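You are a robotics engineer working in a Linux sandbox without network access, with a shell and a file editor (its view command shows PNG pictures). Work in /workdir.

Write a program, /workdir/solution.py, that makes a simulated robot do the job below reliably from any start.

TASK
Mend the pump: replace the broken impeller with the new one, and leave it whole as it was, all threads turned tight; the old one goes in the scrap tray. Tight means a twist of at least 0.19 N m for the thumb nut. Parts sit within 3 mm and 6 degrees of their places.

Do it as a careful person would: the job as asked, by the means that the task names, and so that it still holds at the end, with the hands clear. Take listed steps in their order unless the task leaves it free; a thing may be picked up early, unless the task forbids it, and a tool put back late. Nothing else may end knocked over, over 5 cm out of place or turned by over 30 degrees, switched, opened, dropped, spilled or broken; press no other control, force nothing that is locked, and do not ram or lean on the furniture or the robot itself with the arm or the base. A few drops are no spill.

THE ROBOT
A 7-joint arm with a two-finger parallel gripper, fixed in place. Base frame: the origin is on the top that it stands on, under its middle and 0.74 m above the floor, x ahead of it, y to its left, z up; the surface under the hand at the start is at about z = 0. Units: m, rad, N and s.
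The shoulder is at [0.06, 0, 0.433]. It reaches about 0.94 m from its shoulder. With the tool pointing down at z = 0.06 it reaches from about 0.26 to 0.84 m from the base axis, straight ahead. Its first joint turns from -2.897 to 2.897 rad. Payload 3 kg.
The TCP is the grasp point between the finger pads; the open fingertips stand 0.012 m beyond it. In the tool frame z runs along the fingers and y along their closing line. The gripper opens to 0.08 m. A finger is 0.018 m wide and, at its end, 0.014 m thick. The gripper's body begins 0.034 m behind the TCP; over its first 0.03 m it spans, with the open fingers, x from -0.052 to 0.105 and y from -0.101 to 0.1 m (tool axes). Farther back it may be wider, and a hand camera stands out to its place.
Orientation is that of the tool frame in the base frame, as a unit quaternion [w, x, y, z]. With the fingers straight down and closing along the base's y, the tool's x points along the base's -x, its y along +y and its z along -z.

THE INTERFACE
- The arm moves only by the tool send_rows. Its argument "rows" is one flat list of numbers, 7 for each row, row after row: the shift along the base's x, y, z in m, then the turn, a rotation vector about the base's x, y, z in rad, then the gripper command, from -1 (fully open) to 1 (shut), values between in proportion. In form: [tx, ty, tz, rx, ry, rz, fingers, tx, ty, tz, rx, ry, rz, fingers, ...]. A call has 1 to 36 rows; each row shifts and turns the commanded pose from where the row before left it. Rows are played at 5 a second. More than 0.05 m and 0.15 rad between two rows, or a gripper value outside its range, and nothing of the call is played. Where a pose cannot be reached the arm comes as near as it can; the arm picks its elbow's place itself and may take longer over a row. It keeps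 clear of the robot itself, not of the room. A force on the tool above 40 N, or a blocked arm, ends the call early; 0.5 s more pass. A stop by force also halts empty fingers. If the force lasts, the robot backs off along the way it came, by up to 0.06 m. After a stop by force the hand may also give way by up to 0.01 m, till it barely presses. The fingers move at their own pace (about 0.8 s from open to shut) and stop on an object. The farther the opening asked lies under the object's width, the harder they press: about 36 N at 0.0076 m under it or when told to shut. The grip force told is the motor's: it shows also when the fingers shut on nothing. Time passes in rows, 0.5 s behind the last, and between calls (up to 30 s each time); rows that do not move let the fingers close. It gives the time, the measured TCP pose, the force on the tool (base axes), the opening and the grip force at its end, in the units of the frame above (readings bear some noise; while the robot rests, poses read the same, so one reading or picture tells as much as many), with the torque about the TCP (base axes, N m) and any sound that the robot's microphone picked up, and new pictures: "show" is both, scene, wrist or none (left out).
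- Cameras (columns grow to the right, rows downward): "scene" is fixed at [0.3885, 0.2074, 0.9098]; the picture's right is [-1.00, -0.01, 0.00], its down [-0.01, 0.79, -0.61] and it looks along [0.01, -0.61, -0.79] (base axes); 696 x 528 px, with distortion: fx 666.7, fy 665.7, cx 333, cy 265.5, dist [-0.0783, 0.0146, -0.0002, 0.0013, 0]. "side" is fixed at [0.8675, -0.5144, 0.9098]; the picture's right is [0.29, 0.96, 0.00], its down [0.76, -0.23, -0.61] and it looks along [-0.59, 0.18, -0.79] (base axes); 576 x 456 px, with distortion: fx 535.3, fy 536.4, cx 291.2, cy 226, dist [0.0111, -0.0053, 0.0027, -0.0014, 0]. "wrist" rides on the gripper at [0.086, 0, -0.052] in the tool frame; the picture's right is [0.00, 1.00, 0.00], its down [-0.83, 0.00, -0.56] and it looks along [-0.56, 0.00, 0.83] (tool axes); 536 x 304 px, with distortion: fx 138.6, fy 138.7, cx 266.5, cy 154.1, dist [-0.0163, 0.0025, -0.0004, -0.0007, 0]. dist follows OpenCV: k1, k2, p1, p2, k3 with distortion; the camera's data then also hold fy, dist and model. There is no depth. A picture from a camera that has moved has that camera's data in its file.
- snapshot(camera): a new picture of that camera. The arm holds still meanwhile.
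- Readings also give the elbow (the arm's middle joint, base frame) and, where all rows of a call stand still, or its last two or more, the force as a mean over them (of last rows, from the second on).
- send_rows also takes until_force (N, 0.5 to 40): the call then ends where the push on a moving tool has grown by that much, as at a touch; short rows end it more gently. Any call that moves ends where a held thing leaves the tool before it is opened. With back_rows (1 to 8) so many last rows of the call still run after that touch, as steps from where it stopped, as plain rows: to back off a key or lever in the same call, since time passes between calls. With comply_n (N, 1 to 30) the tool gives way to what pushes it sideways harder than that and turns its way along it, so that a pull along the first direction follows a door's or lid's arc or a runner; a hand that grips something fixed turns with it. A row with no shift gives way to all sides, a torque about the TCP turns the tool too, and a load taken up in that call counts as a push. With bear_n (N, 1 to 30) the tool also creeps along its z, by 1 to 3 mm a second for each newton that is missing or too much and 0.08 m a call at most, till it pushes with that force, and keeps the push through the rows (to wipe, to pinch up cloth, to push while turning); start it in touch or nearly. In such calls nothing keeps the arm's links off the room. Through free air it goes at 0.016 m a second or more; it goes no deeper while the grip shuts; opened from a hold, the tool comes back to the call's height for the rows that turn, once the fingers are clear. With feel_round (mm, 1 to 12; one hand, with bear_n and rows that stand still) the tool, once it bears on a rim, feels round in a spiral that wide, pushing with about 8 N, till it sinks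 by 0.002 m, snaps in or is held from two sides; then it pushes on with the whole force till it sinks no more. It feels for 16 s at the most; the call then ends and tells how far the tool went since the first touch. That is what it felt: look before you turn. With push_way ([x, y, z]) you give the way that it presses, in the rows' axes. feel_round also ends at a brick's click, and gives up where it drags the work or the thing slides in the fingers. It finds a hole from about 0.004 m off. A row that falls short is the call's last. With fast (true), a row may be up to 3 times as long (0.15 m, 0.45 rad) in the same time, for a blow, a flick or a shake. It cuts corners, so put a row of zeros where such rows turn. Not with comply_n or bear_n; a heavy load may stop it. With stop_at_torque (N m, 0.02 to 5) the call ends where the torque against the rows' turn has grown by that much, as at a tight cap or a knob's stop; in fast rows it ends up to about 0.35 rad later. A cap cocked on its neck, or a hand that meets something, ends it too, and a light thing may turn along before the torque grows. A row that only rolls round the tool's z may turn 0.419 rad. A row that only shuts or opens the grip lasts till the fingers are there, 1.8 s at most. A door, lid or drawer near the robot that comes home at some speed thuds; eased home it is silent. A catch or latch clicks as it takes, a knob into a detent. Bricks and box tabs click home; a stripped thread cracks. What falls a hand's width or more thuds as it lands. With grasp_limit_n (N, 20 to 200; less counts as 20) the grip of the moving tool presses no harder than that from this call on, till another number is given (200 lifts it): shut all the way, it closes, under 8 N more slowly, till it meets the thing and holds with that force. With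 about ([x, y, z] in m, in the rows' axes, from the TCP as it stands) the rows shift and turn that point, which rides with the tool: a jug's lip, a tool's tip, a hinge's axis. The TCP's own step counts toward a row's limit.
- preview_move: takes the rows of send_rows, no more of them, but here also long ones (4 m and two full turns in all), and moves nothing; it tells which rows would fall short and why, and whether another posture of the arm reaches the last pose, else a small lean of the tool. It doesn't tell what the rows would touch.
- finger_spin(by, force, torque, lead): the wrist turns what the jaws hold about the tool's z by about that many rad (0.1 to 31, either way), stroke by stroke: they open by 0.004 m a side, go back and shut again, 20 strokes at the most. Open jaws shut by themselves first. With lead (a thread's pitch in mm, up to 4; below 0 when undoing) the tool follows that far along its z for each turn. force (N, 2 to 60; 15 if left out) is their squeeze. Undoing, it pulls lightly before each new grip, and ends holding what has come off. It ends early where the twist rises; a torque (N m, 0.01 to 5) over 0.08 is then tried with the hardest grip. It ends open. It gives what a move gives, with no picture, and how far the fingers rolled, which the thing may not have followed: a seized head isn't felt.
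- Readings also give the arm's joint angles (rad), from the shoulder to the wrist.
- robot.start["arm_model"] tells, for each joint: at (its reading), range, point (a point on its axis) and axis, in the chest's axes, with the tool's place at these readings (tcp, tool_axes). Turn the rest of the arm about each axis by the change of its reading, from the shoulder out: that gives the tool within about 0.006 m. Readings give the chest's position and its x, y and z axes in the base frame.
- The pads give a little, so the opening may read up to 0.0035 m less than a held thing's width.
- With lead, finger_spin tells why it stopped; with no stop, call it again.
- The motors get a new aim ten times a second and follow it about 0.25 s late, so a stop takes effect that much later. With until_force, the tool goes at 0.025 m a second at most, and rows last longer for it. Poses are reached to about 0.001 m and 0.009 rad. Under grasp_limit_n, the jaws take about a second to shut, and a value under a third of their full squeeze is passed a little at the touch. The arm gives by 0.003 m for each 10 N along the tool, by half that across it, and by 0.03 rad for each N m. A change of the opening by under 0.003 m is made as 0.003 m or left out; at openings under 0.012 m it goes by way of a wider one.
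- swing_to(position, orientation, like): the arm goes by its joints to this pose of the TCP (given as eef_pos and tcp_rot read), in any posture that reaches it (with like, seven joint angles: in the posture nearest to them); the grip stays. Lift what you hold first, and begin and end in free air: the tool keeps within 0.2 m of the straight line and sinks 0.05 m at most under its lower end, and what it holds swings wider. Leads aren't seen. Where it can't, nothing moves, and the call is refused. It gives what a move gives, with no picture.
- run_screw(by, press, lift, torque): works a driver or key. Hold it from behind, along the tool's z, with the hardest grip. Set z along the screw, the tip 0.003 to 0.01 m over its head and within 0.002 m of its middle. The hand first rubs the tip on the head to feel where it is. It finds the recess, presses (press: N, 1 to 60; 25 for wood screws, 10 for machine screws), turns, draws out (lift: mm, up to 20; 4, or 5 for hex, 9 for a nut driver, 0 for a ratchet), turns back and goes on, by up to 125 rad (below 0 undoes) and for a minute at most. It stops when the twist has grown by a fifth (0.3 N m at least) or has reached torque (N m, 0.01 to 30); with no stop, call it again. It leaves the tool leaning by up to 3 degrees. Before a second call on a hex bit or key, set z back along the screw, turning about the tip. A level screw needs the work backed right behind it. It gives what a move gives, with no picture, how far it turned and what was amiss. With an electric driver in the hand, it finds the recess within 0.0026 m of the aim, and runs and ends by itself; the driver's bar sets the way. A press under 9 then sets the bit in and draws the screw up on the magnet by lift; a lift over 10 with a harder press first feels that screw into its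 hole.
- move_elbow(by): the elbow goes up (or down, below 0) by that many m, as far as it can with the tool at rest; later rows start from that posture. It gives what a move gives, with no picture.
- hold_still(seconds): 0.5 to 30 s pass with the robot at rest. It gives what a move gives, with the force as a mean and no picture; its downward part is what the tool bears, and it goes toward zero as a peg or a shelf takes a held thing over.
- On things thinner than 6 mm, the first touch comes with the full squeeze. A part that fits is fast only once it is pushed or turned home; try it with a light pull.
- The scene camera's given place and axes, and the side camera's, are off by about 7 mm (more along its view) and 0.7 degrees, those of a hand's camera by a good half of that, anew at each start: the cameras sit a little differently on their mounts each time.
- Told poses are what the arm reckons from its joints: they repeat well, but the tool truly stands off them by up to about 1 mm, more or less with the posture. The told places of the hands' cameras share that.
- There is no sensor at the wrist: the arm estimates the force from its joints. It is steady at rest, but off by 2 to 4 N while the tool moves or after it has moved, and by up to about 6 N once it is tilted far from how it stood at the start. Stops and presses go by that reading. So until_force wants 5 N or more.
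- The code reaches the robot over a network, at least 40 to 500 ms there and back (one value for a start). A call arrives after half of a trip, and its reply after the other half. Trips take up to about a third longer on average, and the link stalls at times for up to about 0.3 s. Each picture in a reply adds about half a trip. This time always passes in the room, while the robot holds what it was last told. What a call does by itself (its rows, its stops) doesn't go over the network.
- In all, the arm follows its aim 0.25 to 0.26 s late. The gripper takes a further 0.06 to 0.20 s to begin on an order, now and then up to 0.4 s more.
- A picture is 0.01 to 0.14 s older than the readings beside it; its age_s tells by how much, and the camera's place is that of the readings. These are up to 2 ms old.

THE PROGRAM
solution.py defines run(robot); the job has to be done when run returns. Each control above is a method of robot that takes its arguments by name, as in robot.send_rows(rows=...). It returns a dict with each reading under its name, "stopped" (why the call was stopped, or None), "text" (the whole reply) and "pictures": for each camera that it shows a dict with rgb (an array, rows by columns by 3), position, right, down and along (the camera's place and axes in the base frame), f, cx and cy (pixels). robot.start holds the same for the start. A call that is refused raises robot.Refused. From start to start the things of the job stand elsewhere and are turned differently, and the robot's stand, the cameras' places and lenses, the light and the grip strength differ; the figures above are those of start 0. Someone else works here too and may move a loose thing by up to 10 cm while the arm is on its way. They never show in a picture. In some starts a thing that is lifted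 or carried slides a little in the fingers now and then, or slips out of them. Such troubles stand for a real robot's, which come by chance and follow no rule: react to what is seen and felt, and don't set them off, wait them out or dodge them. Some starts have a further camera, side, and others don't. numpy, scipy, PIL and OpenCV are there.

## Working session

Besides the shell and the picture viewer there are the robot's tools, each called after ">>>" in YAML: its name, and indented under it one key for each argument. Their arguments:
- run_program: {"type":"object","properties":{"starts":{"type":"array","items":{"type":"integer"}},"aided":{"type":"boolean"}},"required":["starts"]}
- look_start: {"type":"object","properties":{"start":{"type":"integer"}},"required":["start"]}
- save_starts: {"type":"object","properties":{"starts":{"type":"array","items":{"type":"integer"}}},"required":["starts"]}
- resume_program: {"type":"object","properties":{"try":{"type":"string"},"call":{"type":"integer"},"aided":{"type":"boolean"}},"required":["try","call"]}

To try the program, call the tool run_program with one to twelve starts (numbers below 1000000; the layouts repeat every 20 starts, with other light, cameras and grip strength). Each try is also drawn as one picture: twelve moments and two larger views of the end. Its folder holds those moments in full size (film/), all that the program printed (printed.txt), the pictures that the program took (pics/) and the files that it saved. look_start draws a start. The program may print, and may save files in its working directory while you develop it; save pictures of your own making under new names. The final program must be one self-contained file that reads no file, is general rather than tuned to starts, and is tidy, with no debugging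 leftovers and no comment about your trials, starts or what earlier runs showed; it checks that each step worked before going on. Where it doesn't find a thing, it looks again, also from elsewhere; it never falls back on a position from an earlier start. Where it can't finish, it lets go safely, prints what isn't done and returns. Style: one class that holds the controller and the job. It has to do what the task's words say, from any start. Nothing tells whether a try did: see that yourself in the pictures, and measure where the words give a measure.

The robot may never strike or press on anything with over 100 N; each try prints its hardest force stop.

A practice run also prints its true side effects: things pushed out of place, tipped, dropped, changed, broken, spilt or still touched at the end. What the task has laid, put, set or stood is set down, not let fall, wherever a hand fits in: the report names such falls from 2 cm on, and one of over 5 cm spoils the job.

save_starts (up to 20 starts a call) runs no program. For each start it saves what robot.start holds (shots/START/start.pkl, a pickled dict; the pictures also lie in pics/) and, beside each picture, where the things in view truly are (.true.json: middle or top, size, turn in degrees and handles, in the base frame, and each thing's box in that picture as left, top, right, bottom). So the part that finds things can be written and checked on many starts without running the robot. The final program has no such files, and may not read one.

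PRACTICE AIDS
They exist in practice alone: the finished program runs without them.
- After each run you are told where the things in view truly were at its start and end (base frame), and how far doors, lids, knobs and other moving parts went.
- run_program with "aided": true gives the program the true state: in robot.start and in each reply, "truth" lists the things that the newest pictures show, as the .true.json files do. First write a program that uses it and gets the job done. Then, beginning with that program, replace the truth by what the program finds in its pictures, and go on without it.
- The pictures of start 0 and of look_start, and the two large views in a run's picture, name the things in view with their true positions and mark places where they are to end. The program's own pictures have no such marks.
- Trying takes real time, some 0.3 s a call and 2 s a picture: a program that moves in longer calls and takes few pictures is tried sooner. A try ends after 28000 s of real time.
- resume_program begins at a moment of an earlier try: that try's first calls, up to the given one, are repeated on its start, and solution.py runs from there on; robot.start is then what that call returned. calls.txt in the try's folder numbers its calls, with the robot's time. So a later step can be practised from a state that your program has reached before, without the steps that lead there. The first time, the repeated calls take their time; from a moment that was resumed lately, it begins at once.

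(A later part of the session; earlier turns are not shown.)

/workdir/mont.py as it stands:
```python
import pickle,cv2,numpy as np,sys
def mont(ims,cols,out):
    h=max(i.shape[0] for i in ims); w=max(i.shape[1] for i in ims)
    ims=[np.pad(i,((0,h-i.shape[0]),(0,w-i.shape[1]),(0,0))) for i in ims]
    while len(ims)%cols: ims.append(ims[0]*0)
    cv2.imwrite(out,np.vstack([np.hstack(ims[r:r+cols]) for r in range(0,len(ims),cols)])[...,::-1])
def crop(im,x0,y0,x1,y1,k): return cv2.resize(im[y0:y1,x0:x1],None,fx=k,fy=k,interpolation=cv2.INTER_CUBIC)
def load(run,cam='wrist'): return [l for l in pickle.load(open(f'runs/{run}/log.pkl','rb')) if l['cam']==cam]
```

View /workdir/v/m031.png

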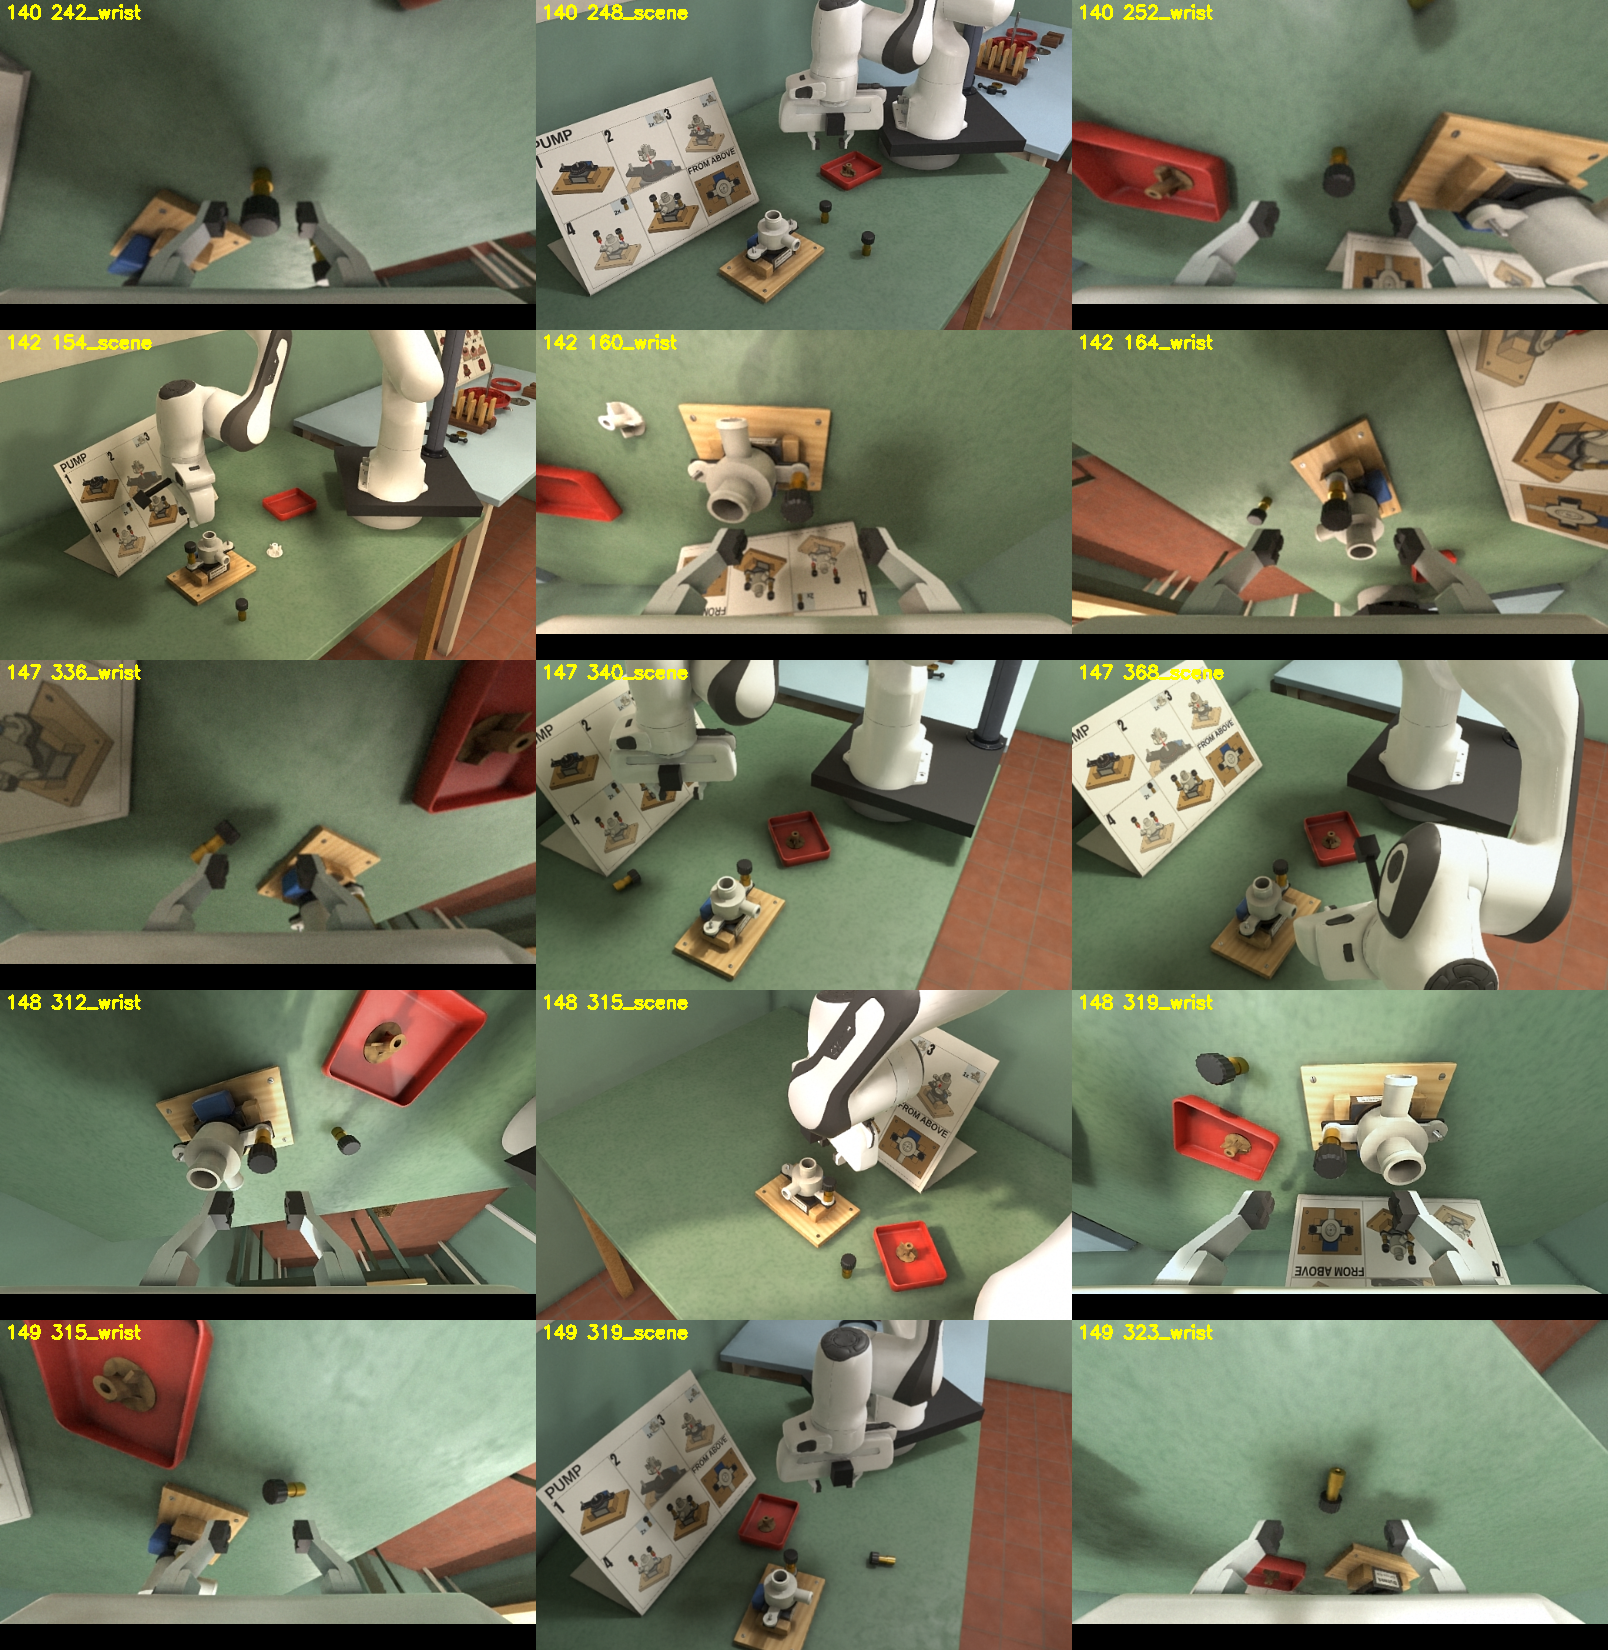

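```bash
cd /workdir && python - <<'E'
import cv2,numpy as np
from mont import mont
for s,names in ((147,'162_wrist 170_scene 179_wrist 187_wrist 196_wrist 204_wrist 214_wrist 222_wrist 233_wrist 244_wrist 250_wrist 334_wrist'),(149,'164_wrist 172_scene 181_wrist 189_wrist 198_wrist 205_wrist 217_wrist 224_wrist 235_wrist 246_wrist 252_wrist 313_wrist')):
  ims=[]
  for n in names.split():
    im=cv2.imread(f'runs/031_start{s}/pics/{n}.png')[...,::-1].copy()
    im=cv2.resize(im,(536,int(im.shape[0]*536/im.shape[1])))
    if im.shape[0]>330:
        o=(im.shape[0]-330)//2; im=im[o:o+330].copy()
    cv2.putText(im,f'{s} {n}',(5,18),0,0.6,(255,255,0),2)
    ims.append(im)
  mont(ims,3,f'v/m031_{s}.png')
E
```

```text
(no output)
```

View /workdir/v/m031_147.png

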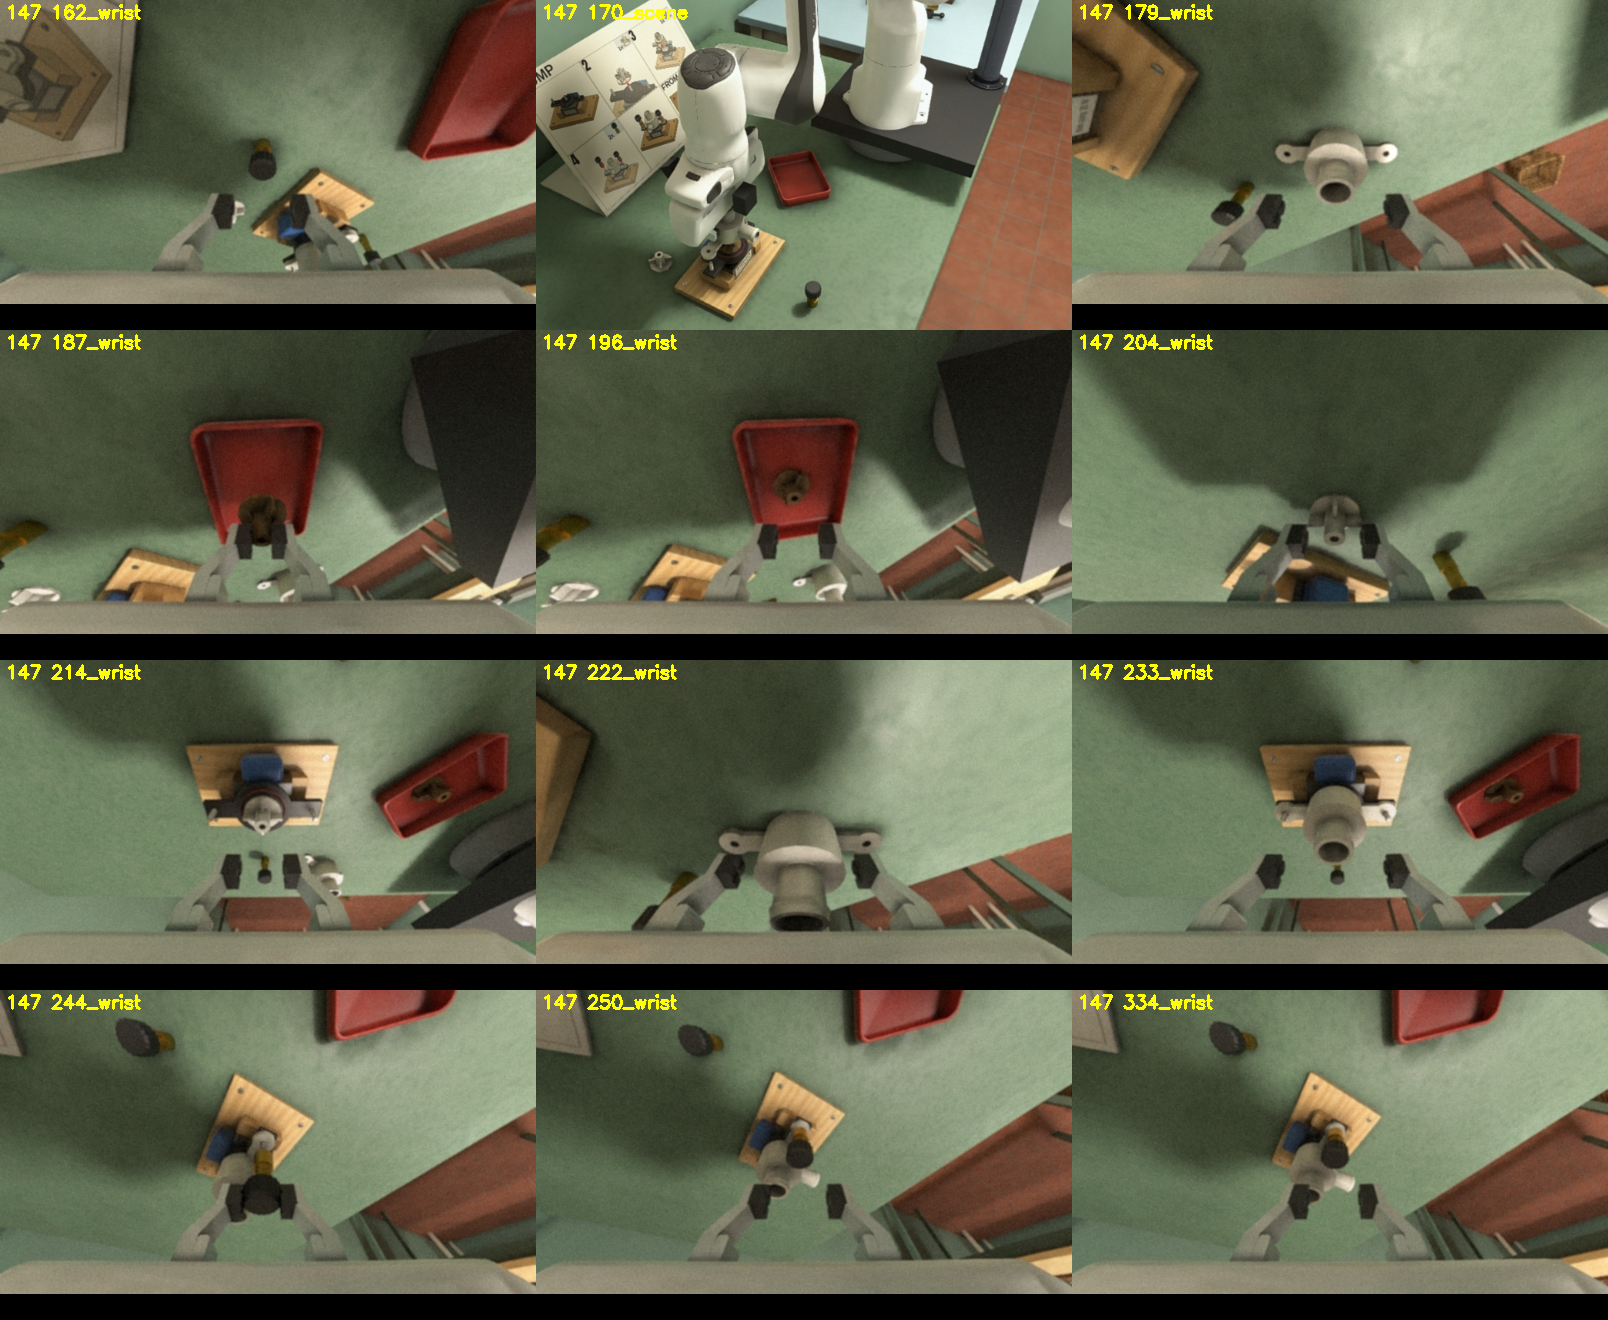

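View /workdir/v/m031_149.png

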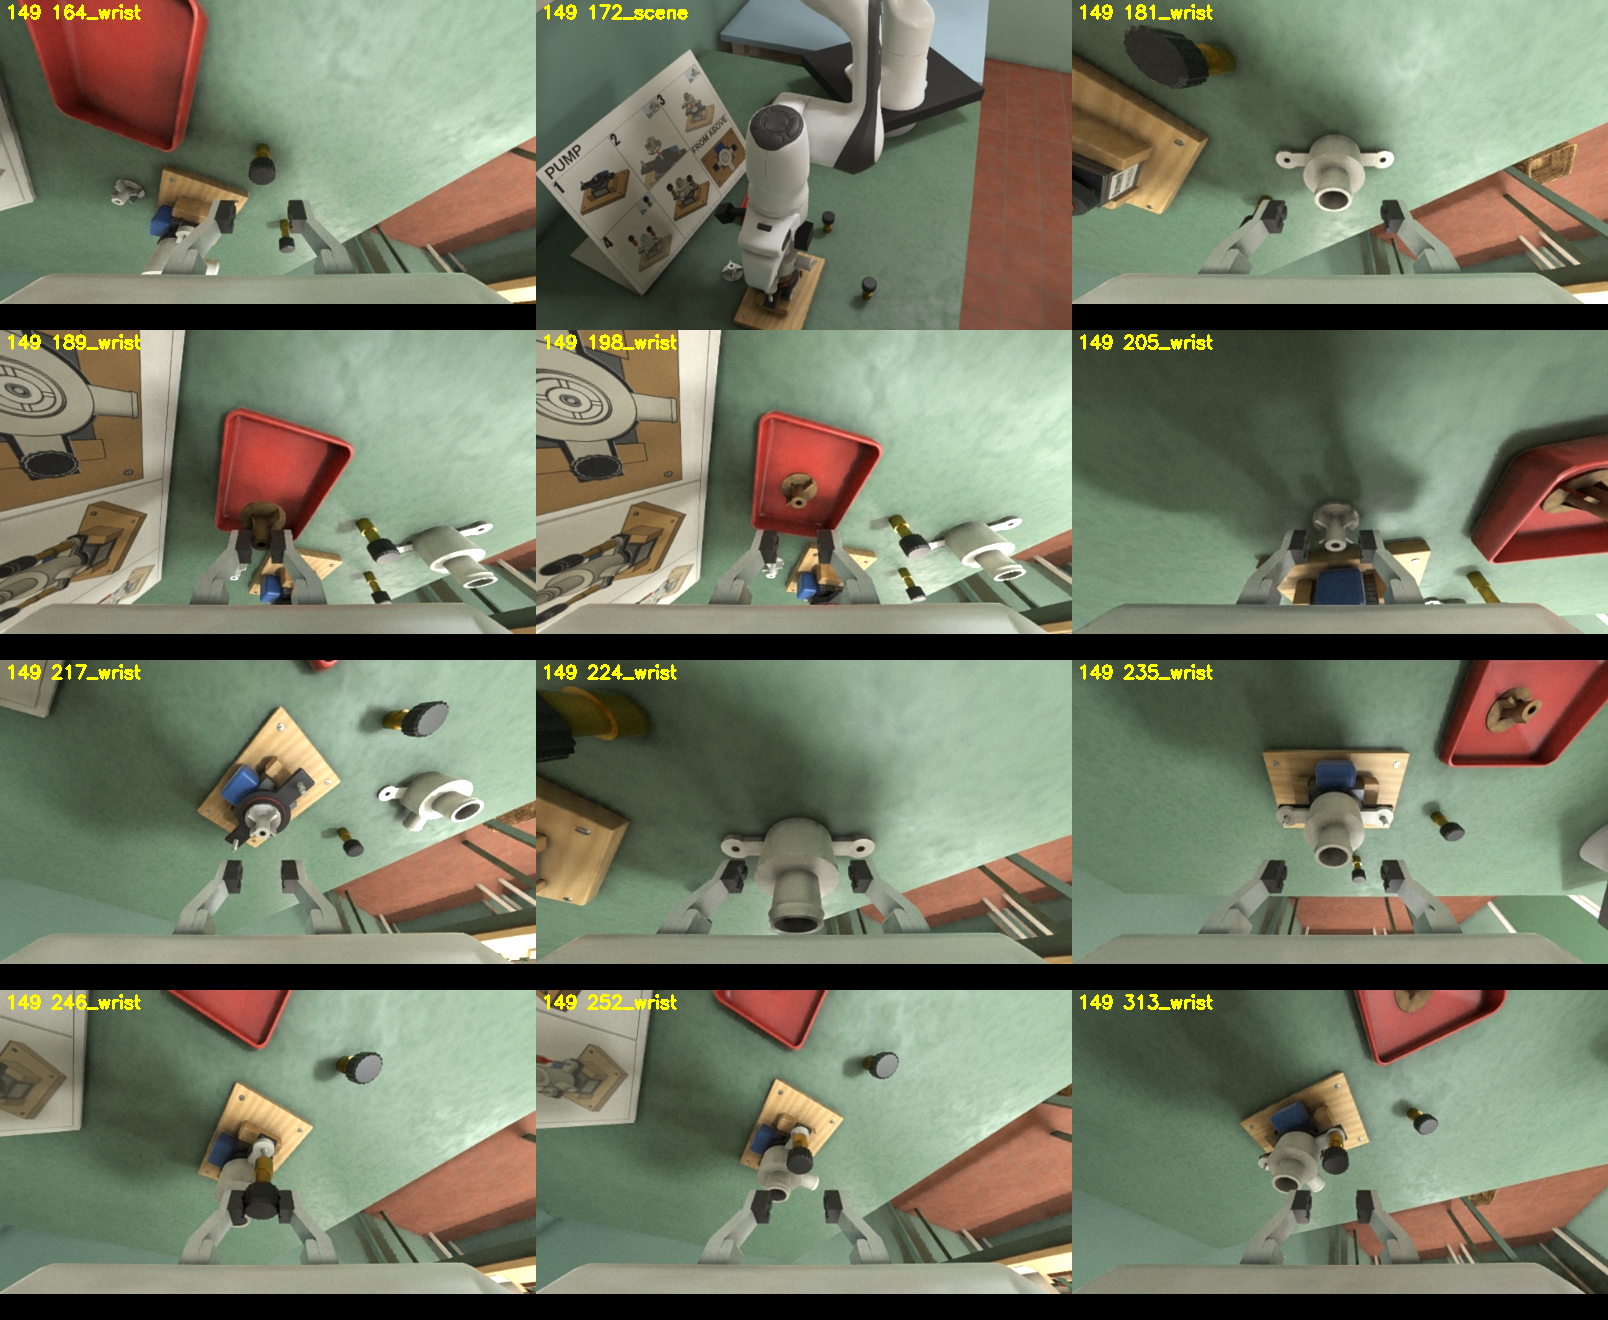

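>>> run_program:
  starts: [152,153,154,155,156,157,158,159,160,161,162,163]

```text
start 152: the program ran to its end; ended at 673 s after 404 calls; force stops 0; side effects: none; picture: runs/032_start152/film.png
truly, at the start (base frame, m): new impeller middle [0.437, -0.363, 0.013], turned 32.0 degrees; pump housing middle [0.392, -0.457, 0.09], turned 135.0 degrees; thumb nut middle [0.42, -0.505, 0.091], turned 135.0 degrees; thumb nut middle [0.344, -0.429, 0.091], turned 135.0 degrees; scrap top [0.238, -0.23, 0.004], turned 107.0 degrees; scrap tray middle [0.238, -0.23, 0.013], turned 107.0 degrees
truly, at the end (base frame, m): new impeller middle [0.381, -0.466, 0.077], turned 135.0 degrees; pump housing middle [0.391, -0.457, 0.09], turned 135.0 degrees; thumb nut middle [0.42, -0.505, 0.091], turned -176.0 degrees; thumb nut middle [0.344, -0.429, 0.091], turned 49.0 degrees; broken impeller middle [0.243, -0.238, 0.017], turned 138.0 degrees; scrap top [0.238, -0.23, 0.004], turned 107.0 degrees; leaflet middle [0.109, -0.577, 0.133], turned 126.0 degrees; scrap tray middle [0.238, -0.23, 0.013], turned 107.0 degrees
Mishap: the thumb nut slipped out of the fingers.
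The pump is mended.

start 153: the program ran to its end; ended at 700 s after 394 calls; force stops 0; side effects: none; picture: runs/032_start153/film.png
truly, at the start (base frame, m): new impeller middle [0.348, -0.521, 0.013], turned 111.0 degrees; pump housing middle [0.427, -0.421, 0.09], turned 135.0 degrees; thumb nut middle [0.455, -0.47, 0.091], turned 135.0 degrees; thumb nut middle [0.379, -0.393, 0.091], turned 135.0 degrees; scrap top [0.305, -0.254, 0.004], turned 160.0 degrees; leaflet middle [0.249, -0.639, 0.133], turned 131.0 degrees
truly, at the end (base frame, m): new impeller middle [0.417, -0.432, 0.077], turned -135.0 degrees; pump housing middle [0.427, -0.422, 0.09], turned 135.0 degrees; thumb nut middle [0.455, -0.47, 0.091], turned 132.0 degrees; thumb nut middle [0.379, -0.393, 0.091], turned 58.0 degrees; broken impeller middle [0.31, -0.261, 0.017], turned 139.0 degrees; scrap top [0.305, -0.254, 0.004], turned 160.0 degrees; leaflet middle [0.249, -0.639, 0.133], turned 131.0 degrees; scrap tray middle [0.305, -0.254, 0.013], turned 160.0 degrees
Mishap: the thumb nut slipped out of the fingers.
Mishap: the housing slipped out of the fingers.
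The pump is mended.

start 154: the program ran to its end; ended at 675 s after 365 calls; force stops 0; side effects: none; picture: runs/032_start154/film.png
truly, at the start (base frame, m): new impeller middle [0.296, -0.018, 0.013], turned 46.0 degrees; pump housing middle [0.45, -0.146, 0.09], turned 180.0 degrees; thumb nut middle [0.504, -0.16, 0.091], turned 180.0 degrees; thumb nut middle [0.396, -0.16, 0.091], turned 180.0 degrees; scrap top [0.255, -0.196, 0.004], turned 134.0 degrees; leaflet middle [0.394, -0.487, 0.133], turned 163.0 degrees; scrap tray middle [0.255, -0.196, 0.013], turned 134.0 degrees
truly, at the end (base frame, m): new impeller middle [0.45, -0.16, 0.077], turned -89.0 degrees; pump housing middle [0.45, -0.147, 0.09], turned -180.0 degrees; thumb nut middle [0.504, -0.16, 0.091], turned 124.0 degrees; thumb nut middle [0.396, -0.16, 0.091], turned 116.0 degrees; broken impeller middle [0.261, -0.203, 0.017], turned 152.0 degrees; scrap top [0.255, -0.196, 0.004], turned 134.0 degrees; scrap tray middle [0.255, -0.196, 0.013], turned 134.0 degrees; leaflet middle [0.394, -0.487, 0.133], turned 163.0 degrees
The pump is mended.

start 155: the program ran to its end; ended at 619 s after 379 calls; force stops 0; side effects: none; picture: runs/032_start155/film.png
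truly, at the start (base frame, m): new impeller middle [0.465, 0.27, 0.013], turned -172.0 degrees; pump housing middle [0.6, 0.204, 0.09], turned 180.0 degrees; thumb nut middle [0.654, 0.19, 0.091], turned 180.0 degrees; thumb nut middle [0.546, 0.19, 0.091], turned 180.0 degrees; scrap top [0.248, 0.219, 0.004], turned -169.0 degrees; leaflet middle [0.497, -0.065, 0.133], turned 172.0 degrees
truly, at the end (base frame, m): new impeller middle [0.601, 0.19, 0.077], turned -180.0 degrees; pump housing middle [0.6, 0.204, 0.09], turned 180.0 degrees; thumb nut middle [0.654, 0.19, 0.091], turned 96.0 degrees; thumb nut middle [0.546, 0.19, 0.091], turned 60.0 degrees; broken impeller middle [0.254, 0.225, 0.017], turned 162.0 degrees; scrap top [0.248, 0.219, 0.004], turned -169.0 degrees; leaflet middle [0.497, -0.065, 0.133], turned 172.0 degrees
Mishap: the thumb nut is not where it should be.
The pump is mended.

start 156: the program ran to its end; ended at 749 s after 356 calls; force stops 0; side effects: none; picture: runs/032_start156/film.png
truly, at the start (base frame, m): new impeller middle [0.124, -0.259, 0.013], turned -104.0 degrees; pump housing middle [0.18, -0.457, 0.09], turned 135.0 degrees; thumb nut middle [0.208, -0.505, 0.091], turned 135.0 degrees; thumb nut middle [0.132, -0.429, 0.091], turned 135.0 degrees; scrap top [0.02, -0.34, 0.004], turned -6.0 degrees; scrap tray middle [0.02, -0.34, 0.013], turned -6.0 degrees; leaflet middle [-0.018, -0.727, 0.133], turned 127.0 degrees
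truly, at the end (base frame, m): new impeller middle [0.169, -0.466, 0.077], turned -136.0 degrees; pump housing middle [0.18, -0.457, 0.09], turned 134.0 degrees; thumb nut middle [0.208, -0.505, 0.091], turned 129.0 degrees; thumb nut middle [0.132, -0.429, 0.091], turned 50.0 degrees; broken impeller middle [0.017, -0.347, 0.017], turned 113.0 degrees; scrap top [0.02, -0.34, 0.004], turned -6.0 degrees; leaflet middle [-0.018, -0.727, 0.133], turned 127.0 degrees; scrap tray middle [0.02, -0.34, 0.013], turned -6.0 degrees
The pump is mended.

start 157: the program ran to its end; ended at 807 s after 391 calls; force stops 0; side effects: none; picture: runs/032_start157/film.png
truly, at the start (base frame, m): new impeller middle [0.349, -0.206, 0.013], turned 8.0 degrees; pump housing middle [0.55, -0.146, 0.09], turned 180.0 degrees; thumb nut middle [0.604, -0.16, 0.091], turned 180.0 degrees; thumb nut middle [0.496, -0.16, 0.091], turned 180.0 degrees; scrap top [0.278, -0.097, 0.004], turned -9.0 degrees; scrap tray middle [0.278, -0.097, 0.013], turned -9.0 degrees
truly, at the end (base frame, m): new impeller middle [0.55, -0.161, 0.077], turned 90.0 degrees; pump housing middle [0.55, -0.147, 0.09], turned 180.0 degrees; thumb nut middle [0.604, -0.16, 0.091], turned 118.0 degrees; thumb nut middle [0.496, -0.16, 0.091], turned 108.0 degrees; broken impeller middle [0.283, -0.102, 0.017], turned 170.0 degrees; scrap top [0.278, -0.097, 0.004], turned -9.0 degrees; leaflet middle [0.386, -0.459, 0.133], turned 174.0 degrees; scrap tray middle [0.278, -0.097, 0.013], turned -9.0 degrees
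Mishap: the housing is not where it was.
The pump is mended.

start 158: the program ran to its end; ended at 567 s after 352 calls; force stops 0; side effects: none; picture: runs/032_start158/film.png
truly, at the start (base frame, m): new impeller middle [0.308, -0.338, 0.013], turned 32.0 degrees; pump housing middle [0.392, -0.457, 0.09], turned 135.0 degrees; thumb nut middle [0.42, -0.505, 0.091], turned 135.0 degrees; thumb nut middle [0.344, -0.429, 0.091], turned 135.0 degrees; scrap top [0.262, -0.158, 0.004], turned 149.0 degrees; leaflet middle [0.097, -0.676, 0.133], turned 123.0 degrees; scrap tray middle [0.262, -0.158, 0.013], turned 149.0 degrees
truly, at the end (base frame, m): new impeller middle [0.382, -0.466, 0.077], turned 136.0 degrees; pump housing middle [0.391, -0.457, 0.09], turned 135.0 degrees; thumb nut middle [0.42, -0.505, 0.091], turned 66.0 degrees; thumb nut middle [0.344, -0.429, 0.091], turned 48.0 degrees; broken impeller middle [0.266, -0.162, 0.017], turned 177.0 degrees; scrap top [0.262, -0.158, 0.004], turned 149.0 degrees; leaflet middle [0.097, -0.676, 0.133], turned 123.0 degrees
The pump is mended.

start 159: the program ran to its end; ended at 604 s after 351 calls; force stops 0; side effects: none; picture: runs/032_start159/film.png
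truly, at the start (base frame, m): new impeller middle [0.295, -0.368, 0.013], turned 50.0 degrees; pump housing middle [0.321, -0.528, 0.09], turned 135.0 degrees; thumb nut middle [0.349, -0.576, 0.091], turned 135.0 degrees; thumb nut middle [0.273, -0.499, 0.091], turned 135.0 degrees; scrap top [0.153, -0.223, 0.004], turned 133.0 degrees; leaflet middle [0.052, -0.678, 0.133], turned 116.0 degrees; scrap tray middle [0.153, -0.223, 0.013], turned 133.0 degrees
truly, at the end (base frame, m): new impeller middle [0.311, -0.537, 0.077], turned 47.0 degrees; pump housing middle [0.321, -0.528, 0.09], turned 135.0 degrees; thumb nut middle [0.349, -0.576, 0.091], turned 76.0 degrees; thumb nut middle [0.273, -0.499, 0.091], turned 64.0 degrees; broken impeller middle [0.156, -0.23, 0.017], turned 125.0 degrees; scrap top [0.153, -0.223, 0.004], turned 133.0 degrees; leaflet middle [0.052, -0.678, 0.133], turned 116.0 degrees
The pump is mended.

start 160: the program ran to its end; ended at 593 s after 360 calls; force stops 0; side effects: none; picture: runs/032_start160/film.png
truly, at the start (base frame, m): new impeller middle [0.48, -0.314, 0.013], turned 127.0 degrees; pump housing middle [0.427, -0.421, 0.09], turned 135.0 degrees; thumb nut middle [0.455, -0.47, 0.091], turned 135.0 degrees; thumb nut middle [0.379, -0.393, 0.091], turned 135.0 degrees; scrap top [0.114, -0.214, 0.004], turned 124.0 degrees; scrap tray middle [0.114, -0.214, 0.013], turned 124.0 degrees; leaflet middle [0.274, -0.672, 0.133], turned 130.0 degrees
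truly, at the end (base frame, m): new impeller middle [0.418, -0.431, 0.077], turned -135.0 degrees; pump housing middle [0.427, -0.421, 0.09], turned 135.0 degrees; thumb nut middle [0.455, -0.47, 0.091], turned 65.0 degrees; thumb nut middle [0.379, -0.393, 0.091], turned 45.0 degrees; broken impeller middle [0.114, -0.222, 0.017], turned -146.0 degrees; scrap top [0.114, -0.214, 0.004], turned 124.0 degrees; leaflet middle [0.274, -0.672, 0.133], turned 130.0 degrees
The pump is mended.

start 161: the program ran to its end; ended at 597 s after 374 calls; force stops 0; side effects: none; picture: runs/032_start161/film.png
truly, at the start (base frame, m): new impeller middle [0.387, 0.311, 0.013], turned 56.0 degrees; pump housing middle [0.563, 0.286, 0.09], turned -135.0 degrees; thumb nut middle [0.611, 0.314, 0.091], turned -135.0 degrees; thumb nut middle [0.535, 0.238, 0.091], turned -135.0 degrees; scrap top [0.425, 0.121, 0.004], turned -122.0 degrees; scrap tray middle [0.425, 0.121, 0.013], turned -122.0 degrees; leaflet middle [0.695, -0.002, 0.133], turned -139.0 degrees
truly, at the end (base frame, m): new impeller middle [0.572, 0.276, 0.077], turned 48.0 degrees; pump housing middle [0.562, 0.285, 0.09], turned -135.0 degrees; thumb nut middle [0.611, 0.314, 0.091], turned -176.0 degrees; thumb nut middle [0.535, 0.238, 0.091], turned 147.0 degrees; broken impeller middle [0.433, 0.123, 0.017], turned -136.0 degrees; scrap top [0.425, 0.121, 0.004], turned -122.0 degrees; leaflet middle [0.695, -0.002, 0.133], turned -139.0 degrees; scrap tray middle [0.425, 0.121, 0.013], turned -122.0 degrees
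The pump is mended.

start 162: the program ran to its end; ended at 692 s after 377 calls; force stops 0; side effects: none; picture: runs/032_start162/film.png
truly, at the start (base frame, m): new impeller middle [0.217, -0.316, 0.013], turned 126.0 degrees; pump housing middle [0.321, -0.457, 0.09], turned 135.0 degrees; thumb nut middle [0.349, -0.505, 0.091], turned 135.0 degrees; thumb nut middle [0.273, -0.429, 0.091], turned 135.0 degrees; broken impeller middle [0.311, -0.467, 0.077], turned 135.0 degrees; scrap top [0.005, -0.274, 0.004], turned 124.0 degrees
truly, at the end (base frame, m): new impeller middle [0.311, -0.467, 0.077], turned 136.0 degrees; pump housing middle [0.32, -0.457, 0.09], turned 135.0 degrees; thumb nut middle [0.349, -0.505, 0.091], turned 71.0 degrees; thumb nut middle [0.273, -0.429, 0.091], turned 120.0 degrees; broken impeller middle [0.003, -0.281, 0.017], turned 95.0 degrees; scrap top [0.005, -0.274, 0.004], turned 124.0 degrees; leaflet middle [0.097, -0.669, 0.133], turned 150.0 degrees
The pump is mended.

start 163: the program ran to its end; ended at 649 s after 398 calls; force stops 0; side effects: none; picture: runs/032_start163/film.png
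truly, at the start (base frame, m): new impeller middle [0.189, 0.413, 0.013], turned 115.0 degrees; pump housing middle [0.351, 0.498, 0.09], turned -135.0 degrees; thumb nut middle [0.399, 0.526, 0.091], turned -135.0 degrees; thumb nut middle [0.322, 0.45, 0.091], turned -135.0 degrees; scrap top [0.107, 0.321, 0.004], turned -147.0 degrees; scrap tray middle [0.107, 0.321, 0.013], turned -147.0 degrees
truly, at the end (base frame, m): new impeller middle [0.36, 0.488, 0.077], turned 134.0 degrees; pump housing middle [0.351, 0.498, 0.09], turned -135.0 degrees; thumb nut middle [0.399, 0.526, 0.091], turned 166.0 degrees; thumb nut middle [0.322, 0.45, 0.091], turned 119.0 degrees; broken impeller middle [0.108, 0.331, 0.017], turned -10.0 degrees; scrap top [0.107, 0.321, 0.004], turned -147.0 degrees; leaflet middle [0.649, 0.264, 0.133], turned -141.0 degrees
Mishap: the thumb nut is not where it was.
The pump is mended.
```

```bash
cd /workdir && cmp solution.py final_v2.py && cmp solution.py runs/032_start163/solution.py && echo same && grep -n "open(\|pickle\|truth" solution.py; for s in 152 153 155 157 163; do echo "== $s"; cat runs/032_start$s/printed.txt; ls runs/032_start$s/pics | grep png | sed 's/.png//' | tr '\n' ' '; echo; done
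```

```text
same
== 152
Mishap: the thumb nut slipped out of the fingers.
The pump is mended.
000_scene 000_side 000_wrist 001_scene 002_wrist 003_side 009_wrist 010_scene 011_side 012_wrist 014_wrist 017_wrist 020_wrist 022_wrist 025_wrist 026_scene 027_wrist 028_side 029_scene 030_wrist 031_side 088_wrist 089_scene 090_wrist 091_side 099_wrist 152_wrist 153_scene 154_wrist 155_side 161_scene 162_wrist 163_side 165_wrist 167_wrist 171_wrist 179_wrist 180_scene 181_wrist 182_side 191_wrist 199_wrist 200_scene 201_wrist 202_side 209_wrist 217_wrist 218_wrist 225_wrist 226_wrist 230_wrist 234_wrist 238_wrist 245_wrist 247_wrist 251_wrist 256_wrist 262_wrist 264_wrist 268_wrist 273_wrist 280_wrist 287_wrist 355_wrist 357_wrist 362_wrist 366_wrist 372_wrist 444_wrist 
== 153
Mishap: the thumb nut slipped out of the fingers.
Mishap: the housing slipped out of the fingers.
The pump is mended.
000_scene 000_side 000_wrist 001_scene 002_wrist 003_side 008_wrist 009_scene 010_side 011_wrist 013_wrist 016_wrist 019_wrist 021_wrist 024_wrist 025_scene 026_wrist 027_side 028_scene 029_wrist 030_side 088_wrist 089_scene 090_wrist 091_side 098_scene 099_wrist 100_side 103_wrist 105_wrist 109_wrist 161_wrist 162_scene 163_wrist 164_side 171_wrist 178_wrist 179_scene 180_wrist 181_side 186_scene 187_wrist 188_side 190_wrist 192_wrist 196_wrist 204_wrist 205_scene 206_wrist 207_side 216_wrist 225_wrist 226_wrist 234_wrist 235_wrist 237_wrist 241_wrist 246_wrist 252_wrist 254_wrist 258_wrist 263_wrist 269_wrist 271_wrist 276_wrist 280_wrist 286_wrist 351_wrist 353_wrist 357_wrist 361_wrist 367_wrist 435_wrist 
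== 155
Mishap: the thumb nut is not where it should be.
The pump is mended.
000_scene 000_side 000_wrist 001_scene 002_wrist 003_side 008_wrist 009_scene 010_side 011_wrist 013_wrist 016_wrist 019_wrist 021_wrist 024_wrist 025_scene 026_wrist 027_side 028_scene 029_wrist 030_side 087_wrist 088_scene 089_wrist 090_side 099_wrist 152_wrist 153_scene 154_wrist 155_side 163_wrist 169_wrist 170_scene 171_wrist 172_side 179_wrist 187_wrist 188_wrist 196_wrist 197_wrist 199_wrist 204_wrist 208_wrist 214_wrist 217_wrist 221_wrist 225_wrist 232_wrist 234_wrist 238_wrist 243_wrist 250_wrist 311_wrist 314_scene 315_wrist 316_side 318_wrist 320_wrist 323_wrist 345_wrist 350_wrist 354_wrist 360_wrist 419_wrist 
== 157
Mishap: the housing is not where it was.
The pump is mended.
000_scene 000_side 000_wrist 002_scene 003_wrist 004_side 009_wrist 010_scene 011_side 012_wrist 014_wrist 017_wrist 020_wrist 022_wrist 025_wrist 026_scene 027_wrist 028_side 029_scene 030_wrist 031_side 091_wrist 092_scene 093_wrist 094_side 102_wrist 155_wrist 156_scene 157_wrist 158_side 166_wrist 172_wrist 173_scene 174_wrist 175_side 182_wrist 190_wrist 191_wrist 199_wrist 200_wrist 202_wrist 207_wrist 211_wrist 218_wrist 220_wrist 224_scene 225_wrist 226_side 228_wrist 230_wrist 232_wrist 236_wrist 240_wrist 244_wrist 251_wrist 253_wrist 257_wrist 262_wrist 269_wrist 336_wrist 339_wrist 343_wrist 348_wrist 354_wrist 435_wrist 
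== 163
Mishap: the thumb nut is not where it was.
The pump is mended.
000_scene 000_side 000_wrist 001_scene 002_wrist 003_side 008_wrist 009_scene 010_side 011_wrist 013_wrist 016_wrist 019_wrist 021_wrist 024_wrist 025_scene 026_wrist 027_side 028_scene 029_wrist 030_side 087_wrist 088_scene 089_wrist 090_side 098_wrist 151_wrist 152_scene 153_wrist 154_side 162_wrist 168_wrist 169_scene 170_wrist 171_side 178_wrist 188_wrist 189_wrist 197_wrist 198_wrist 201_wrist 205_wrist 209_wrist 216_wrist 218_wrist 222_wrist 227_wrist 234_wrist 236_wrist 240_wrist 244_wrist 251_wrist 314_wrist 316_wrist 320_scene 321_wrist 322_side 324_wrist 326_wrist 328_wrist 336_wrist 337_scene 338_wrist 339_side 348_wrist 351_wrist 355_wrist 360_wrist 366_wrist 439_wrist 
```

```bash
cd /workdir && python - <<'E'
import cv2,numpy as np
from mont import mont
L=[(152,'161_scene'),(152,'165_wrist'),(153,'098_scene'),(153,'186_scene'),(155,'311_wrist'),(155,'314_scene'),
(157,'220_wrist'),(157,'224_scene'),(163,'314_wrist'),(163,'316_wrist'),(163,'320_scene'),(163,'439_wrist')]
ims=[]
for s,n in L:
    im=cv2.imread(f'runs/032_start{s}/pics/{n}.png')[...,::-1].copy()
    im=cv2.resize(im,(480,int(im.shape[0]*480/im.shape[1])))
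    cv2.putText(im,f'{s} {n}',(5,18),0,0.6,(255,255,0),2)
    ims.append(im)
mont(ims,3,'v/m032.png')
E
```

```text
(no output)
```

View /workdir/v/m032.png

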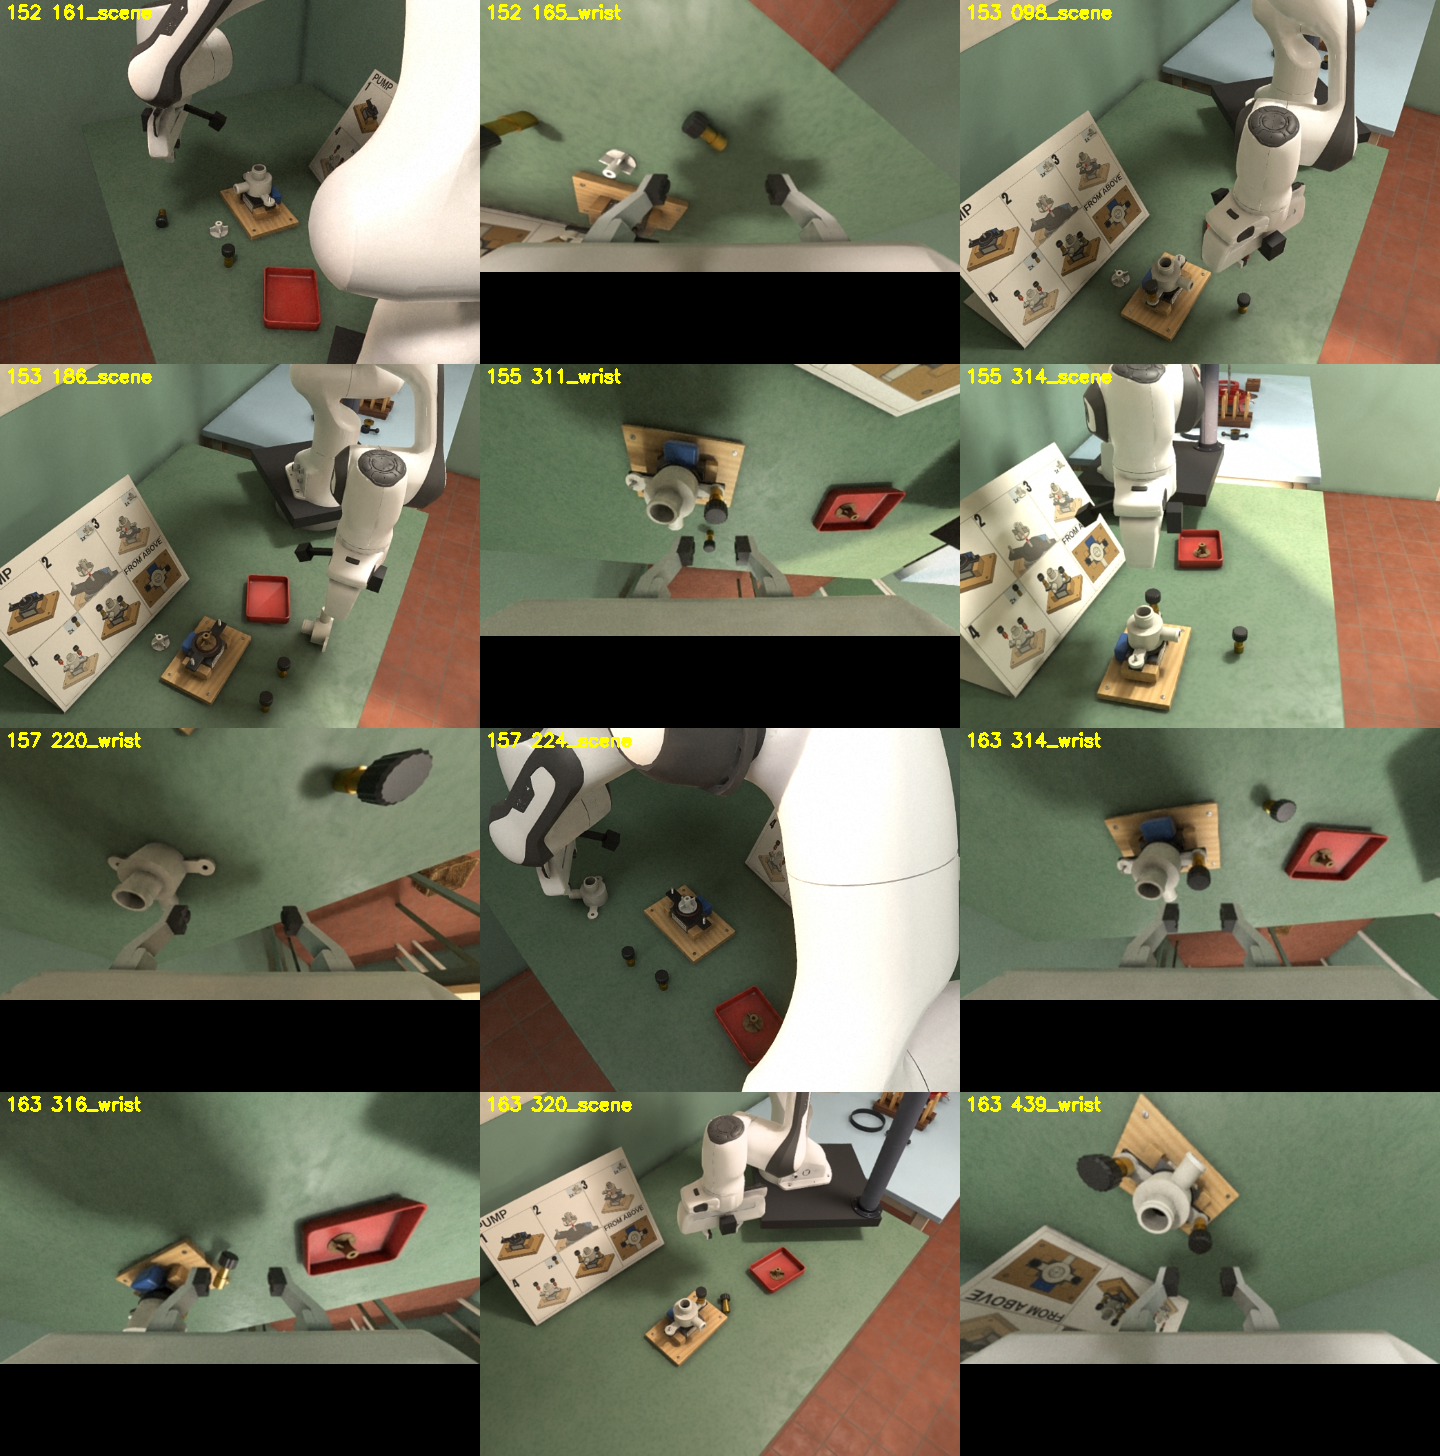

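View /workdir/runs/032_start153/film.png

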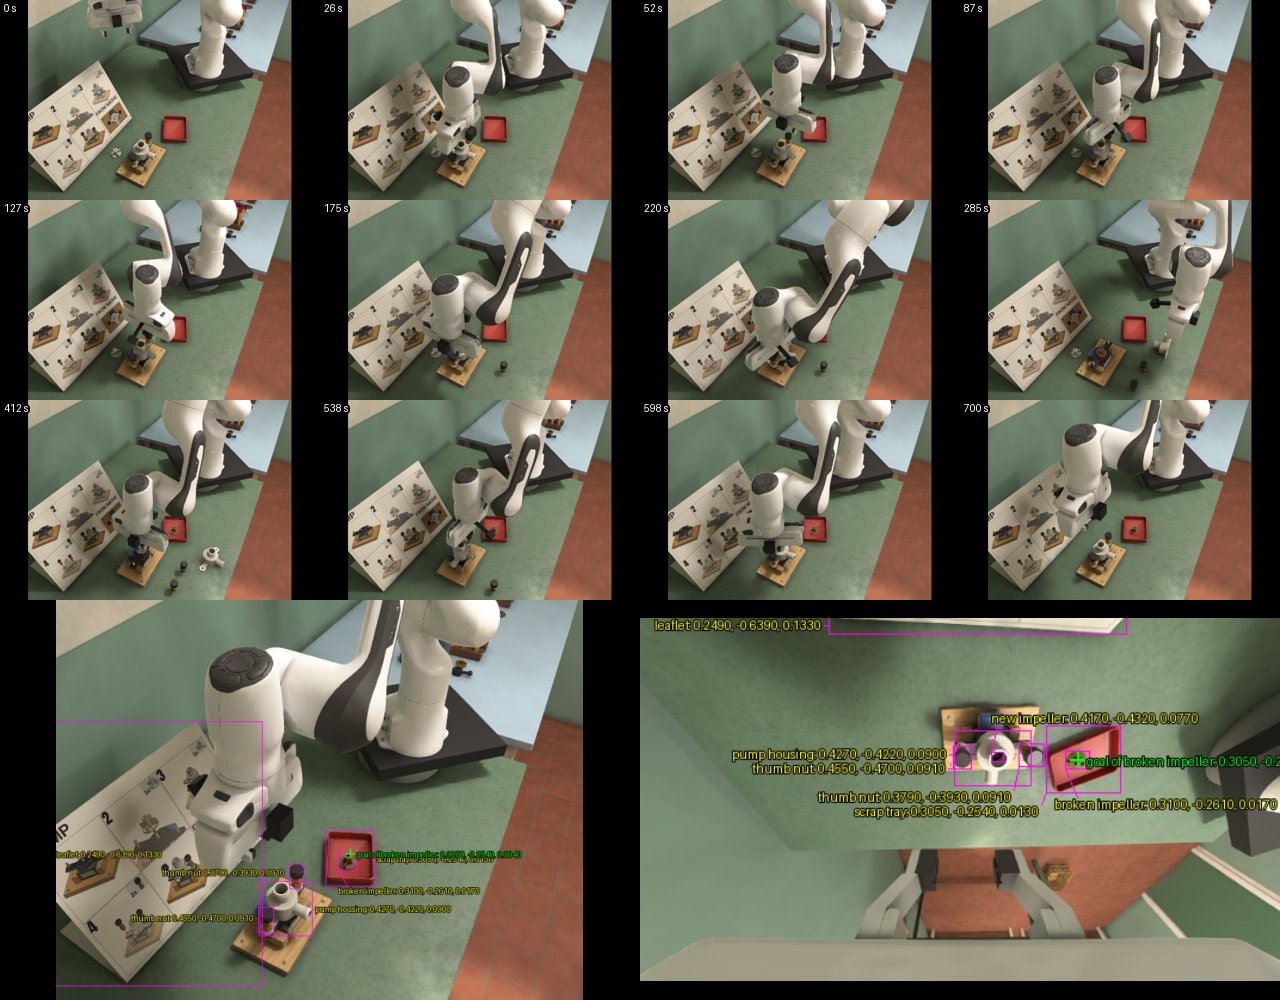

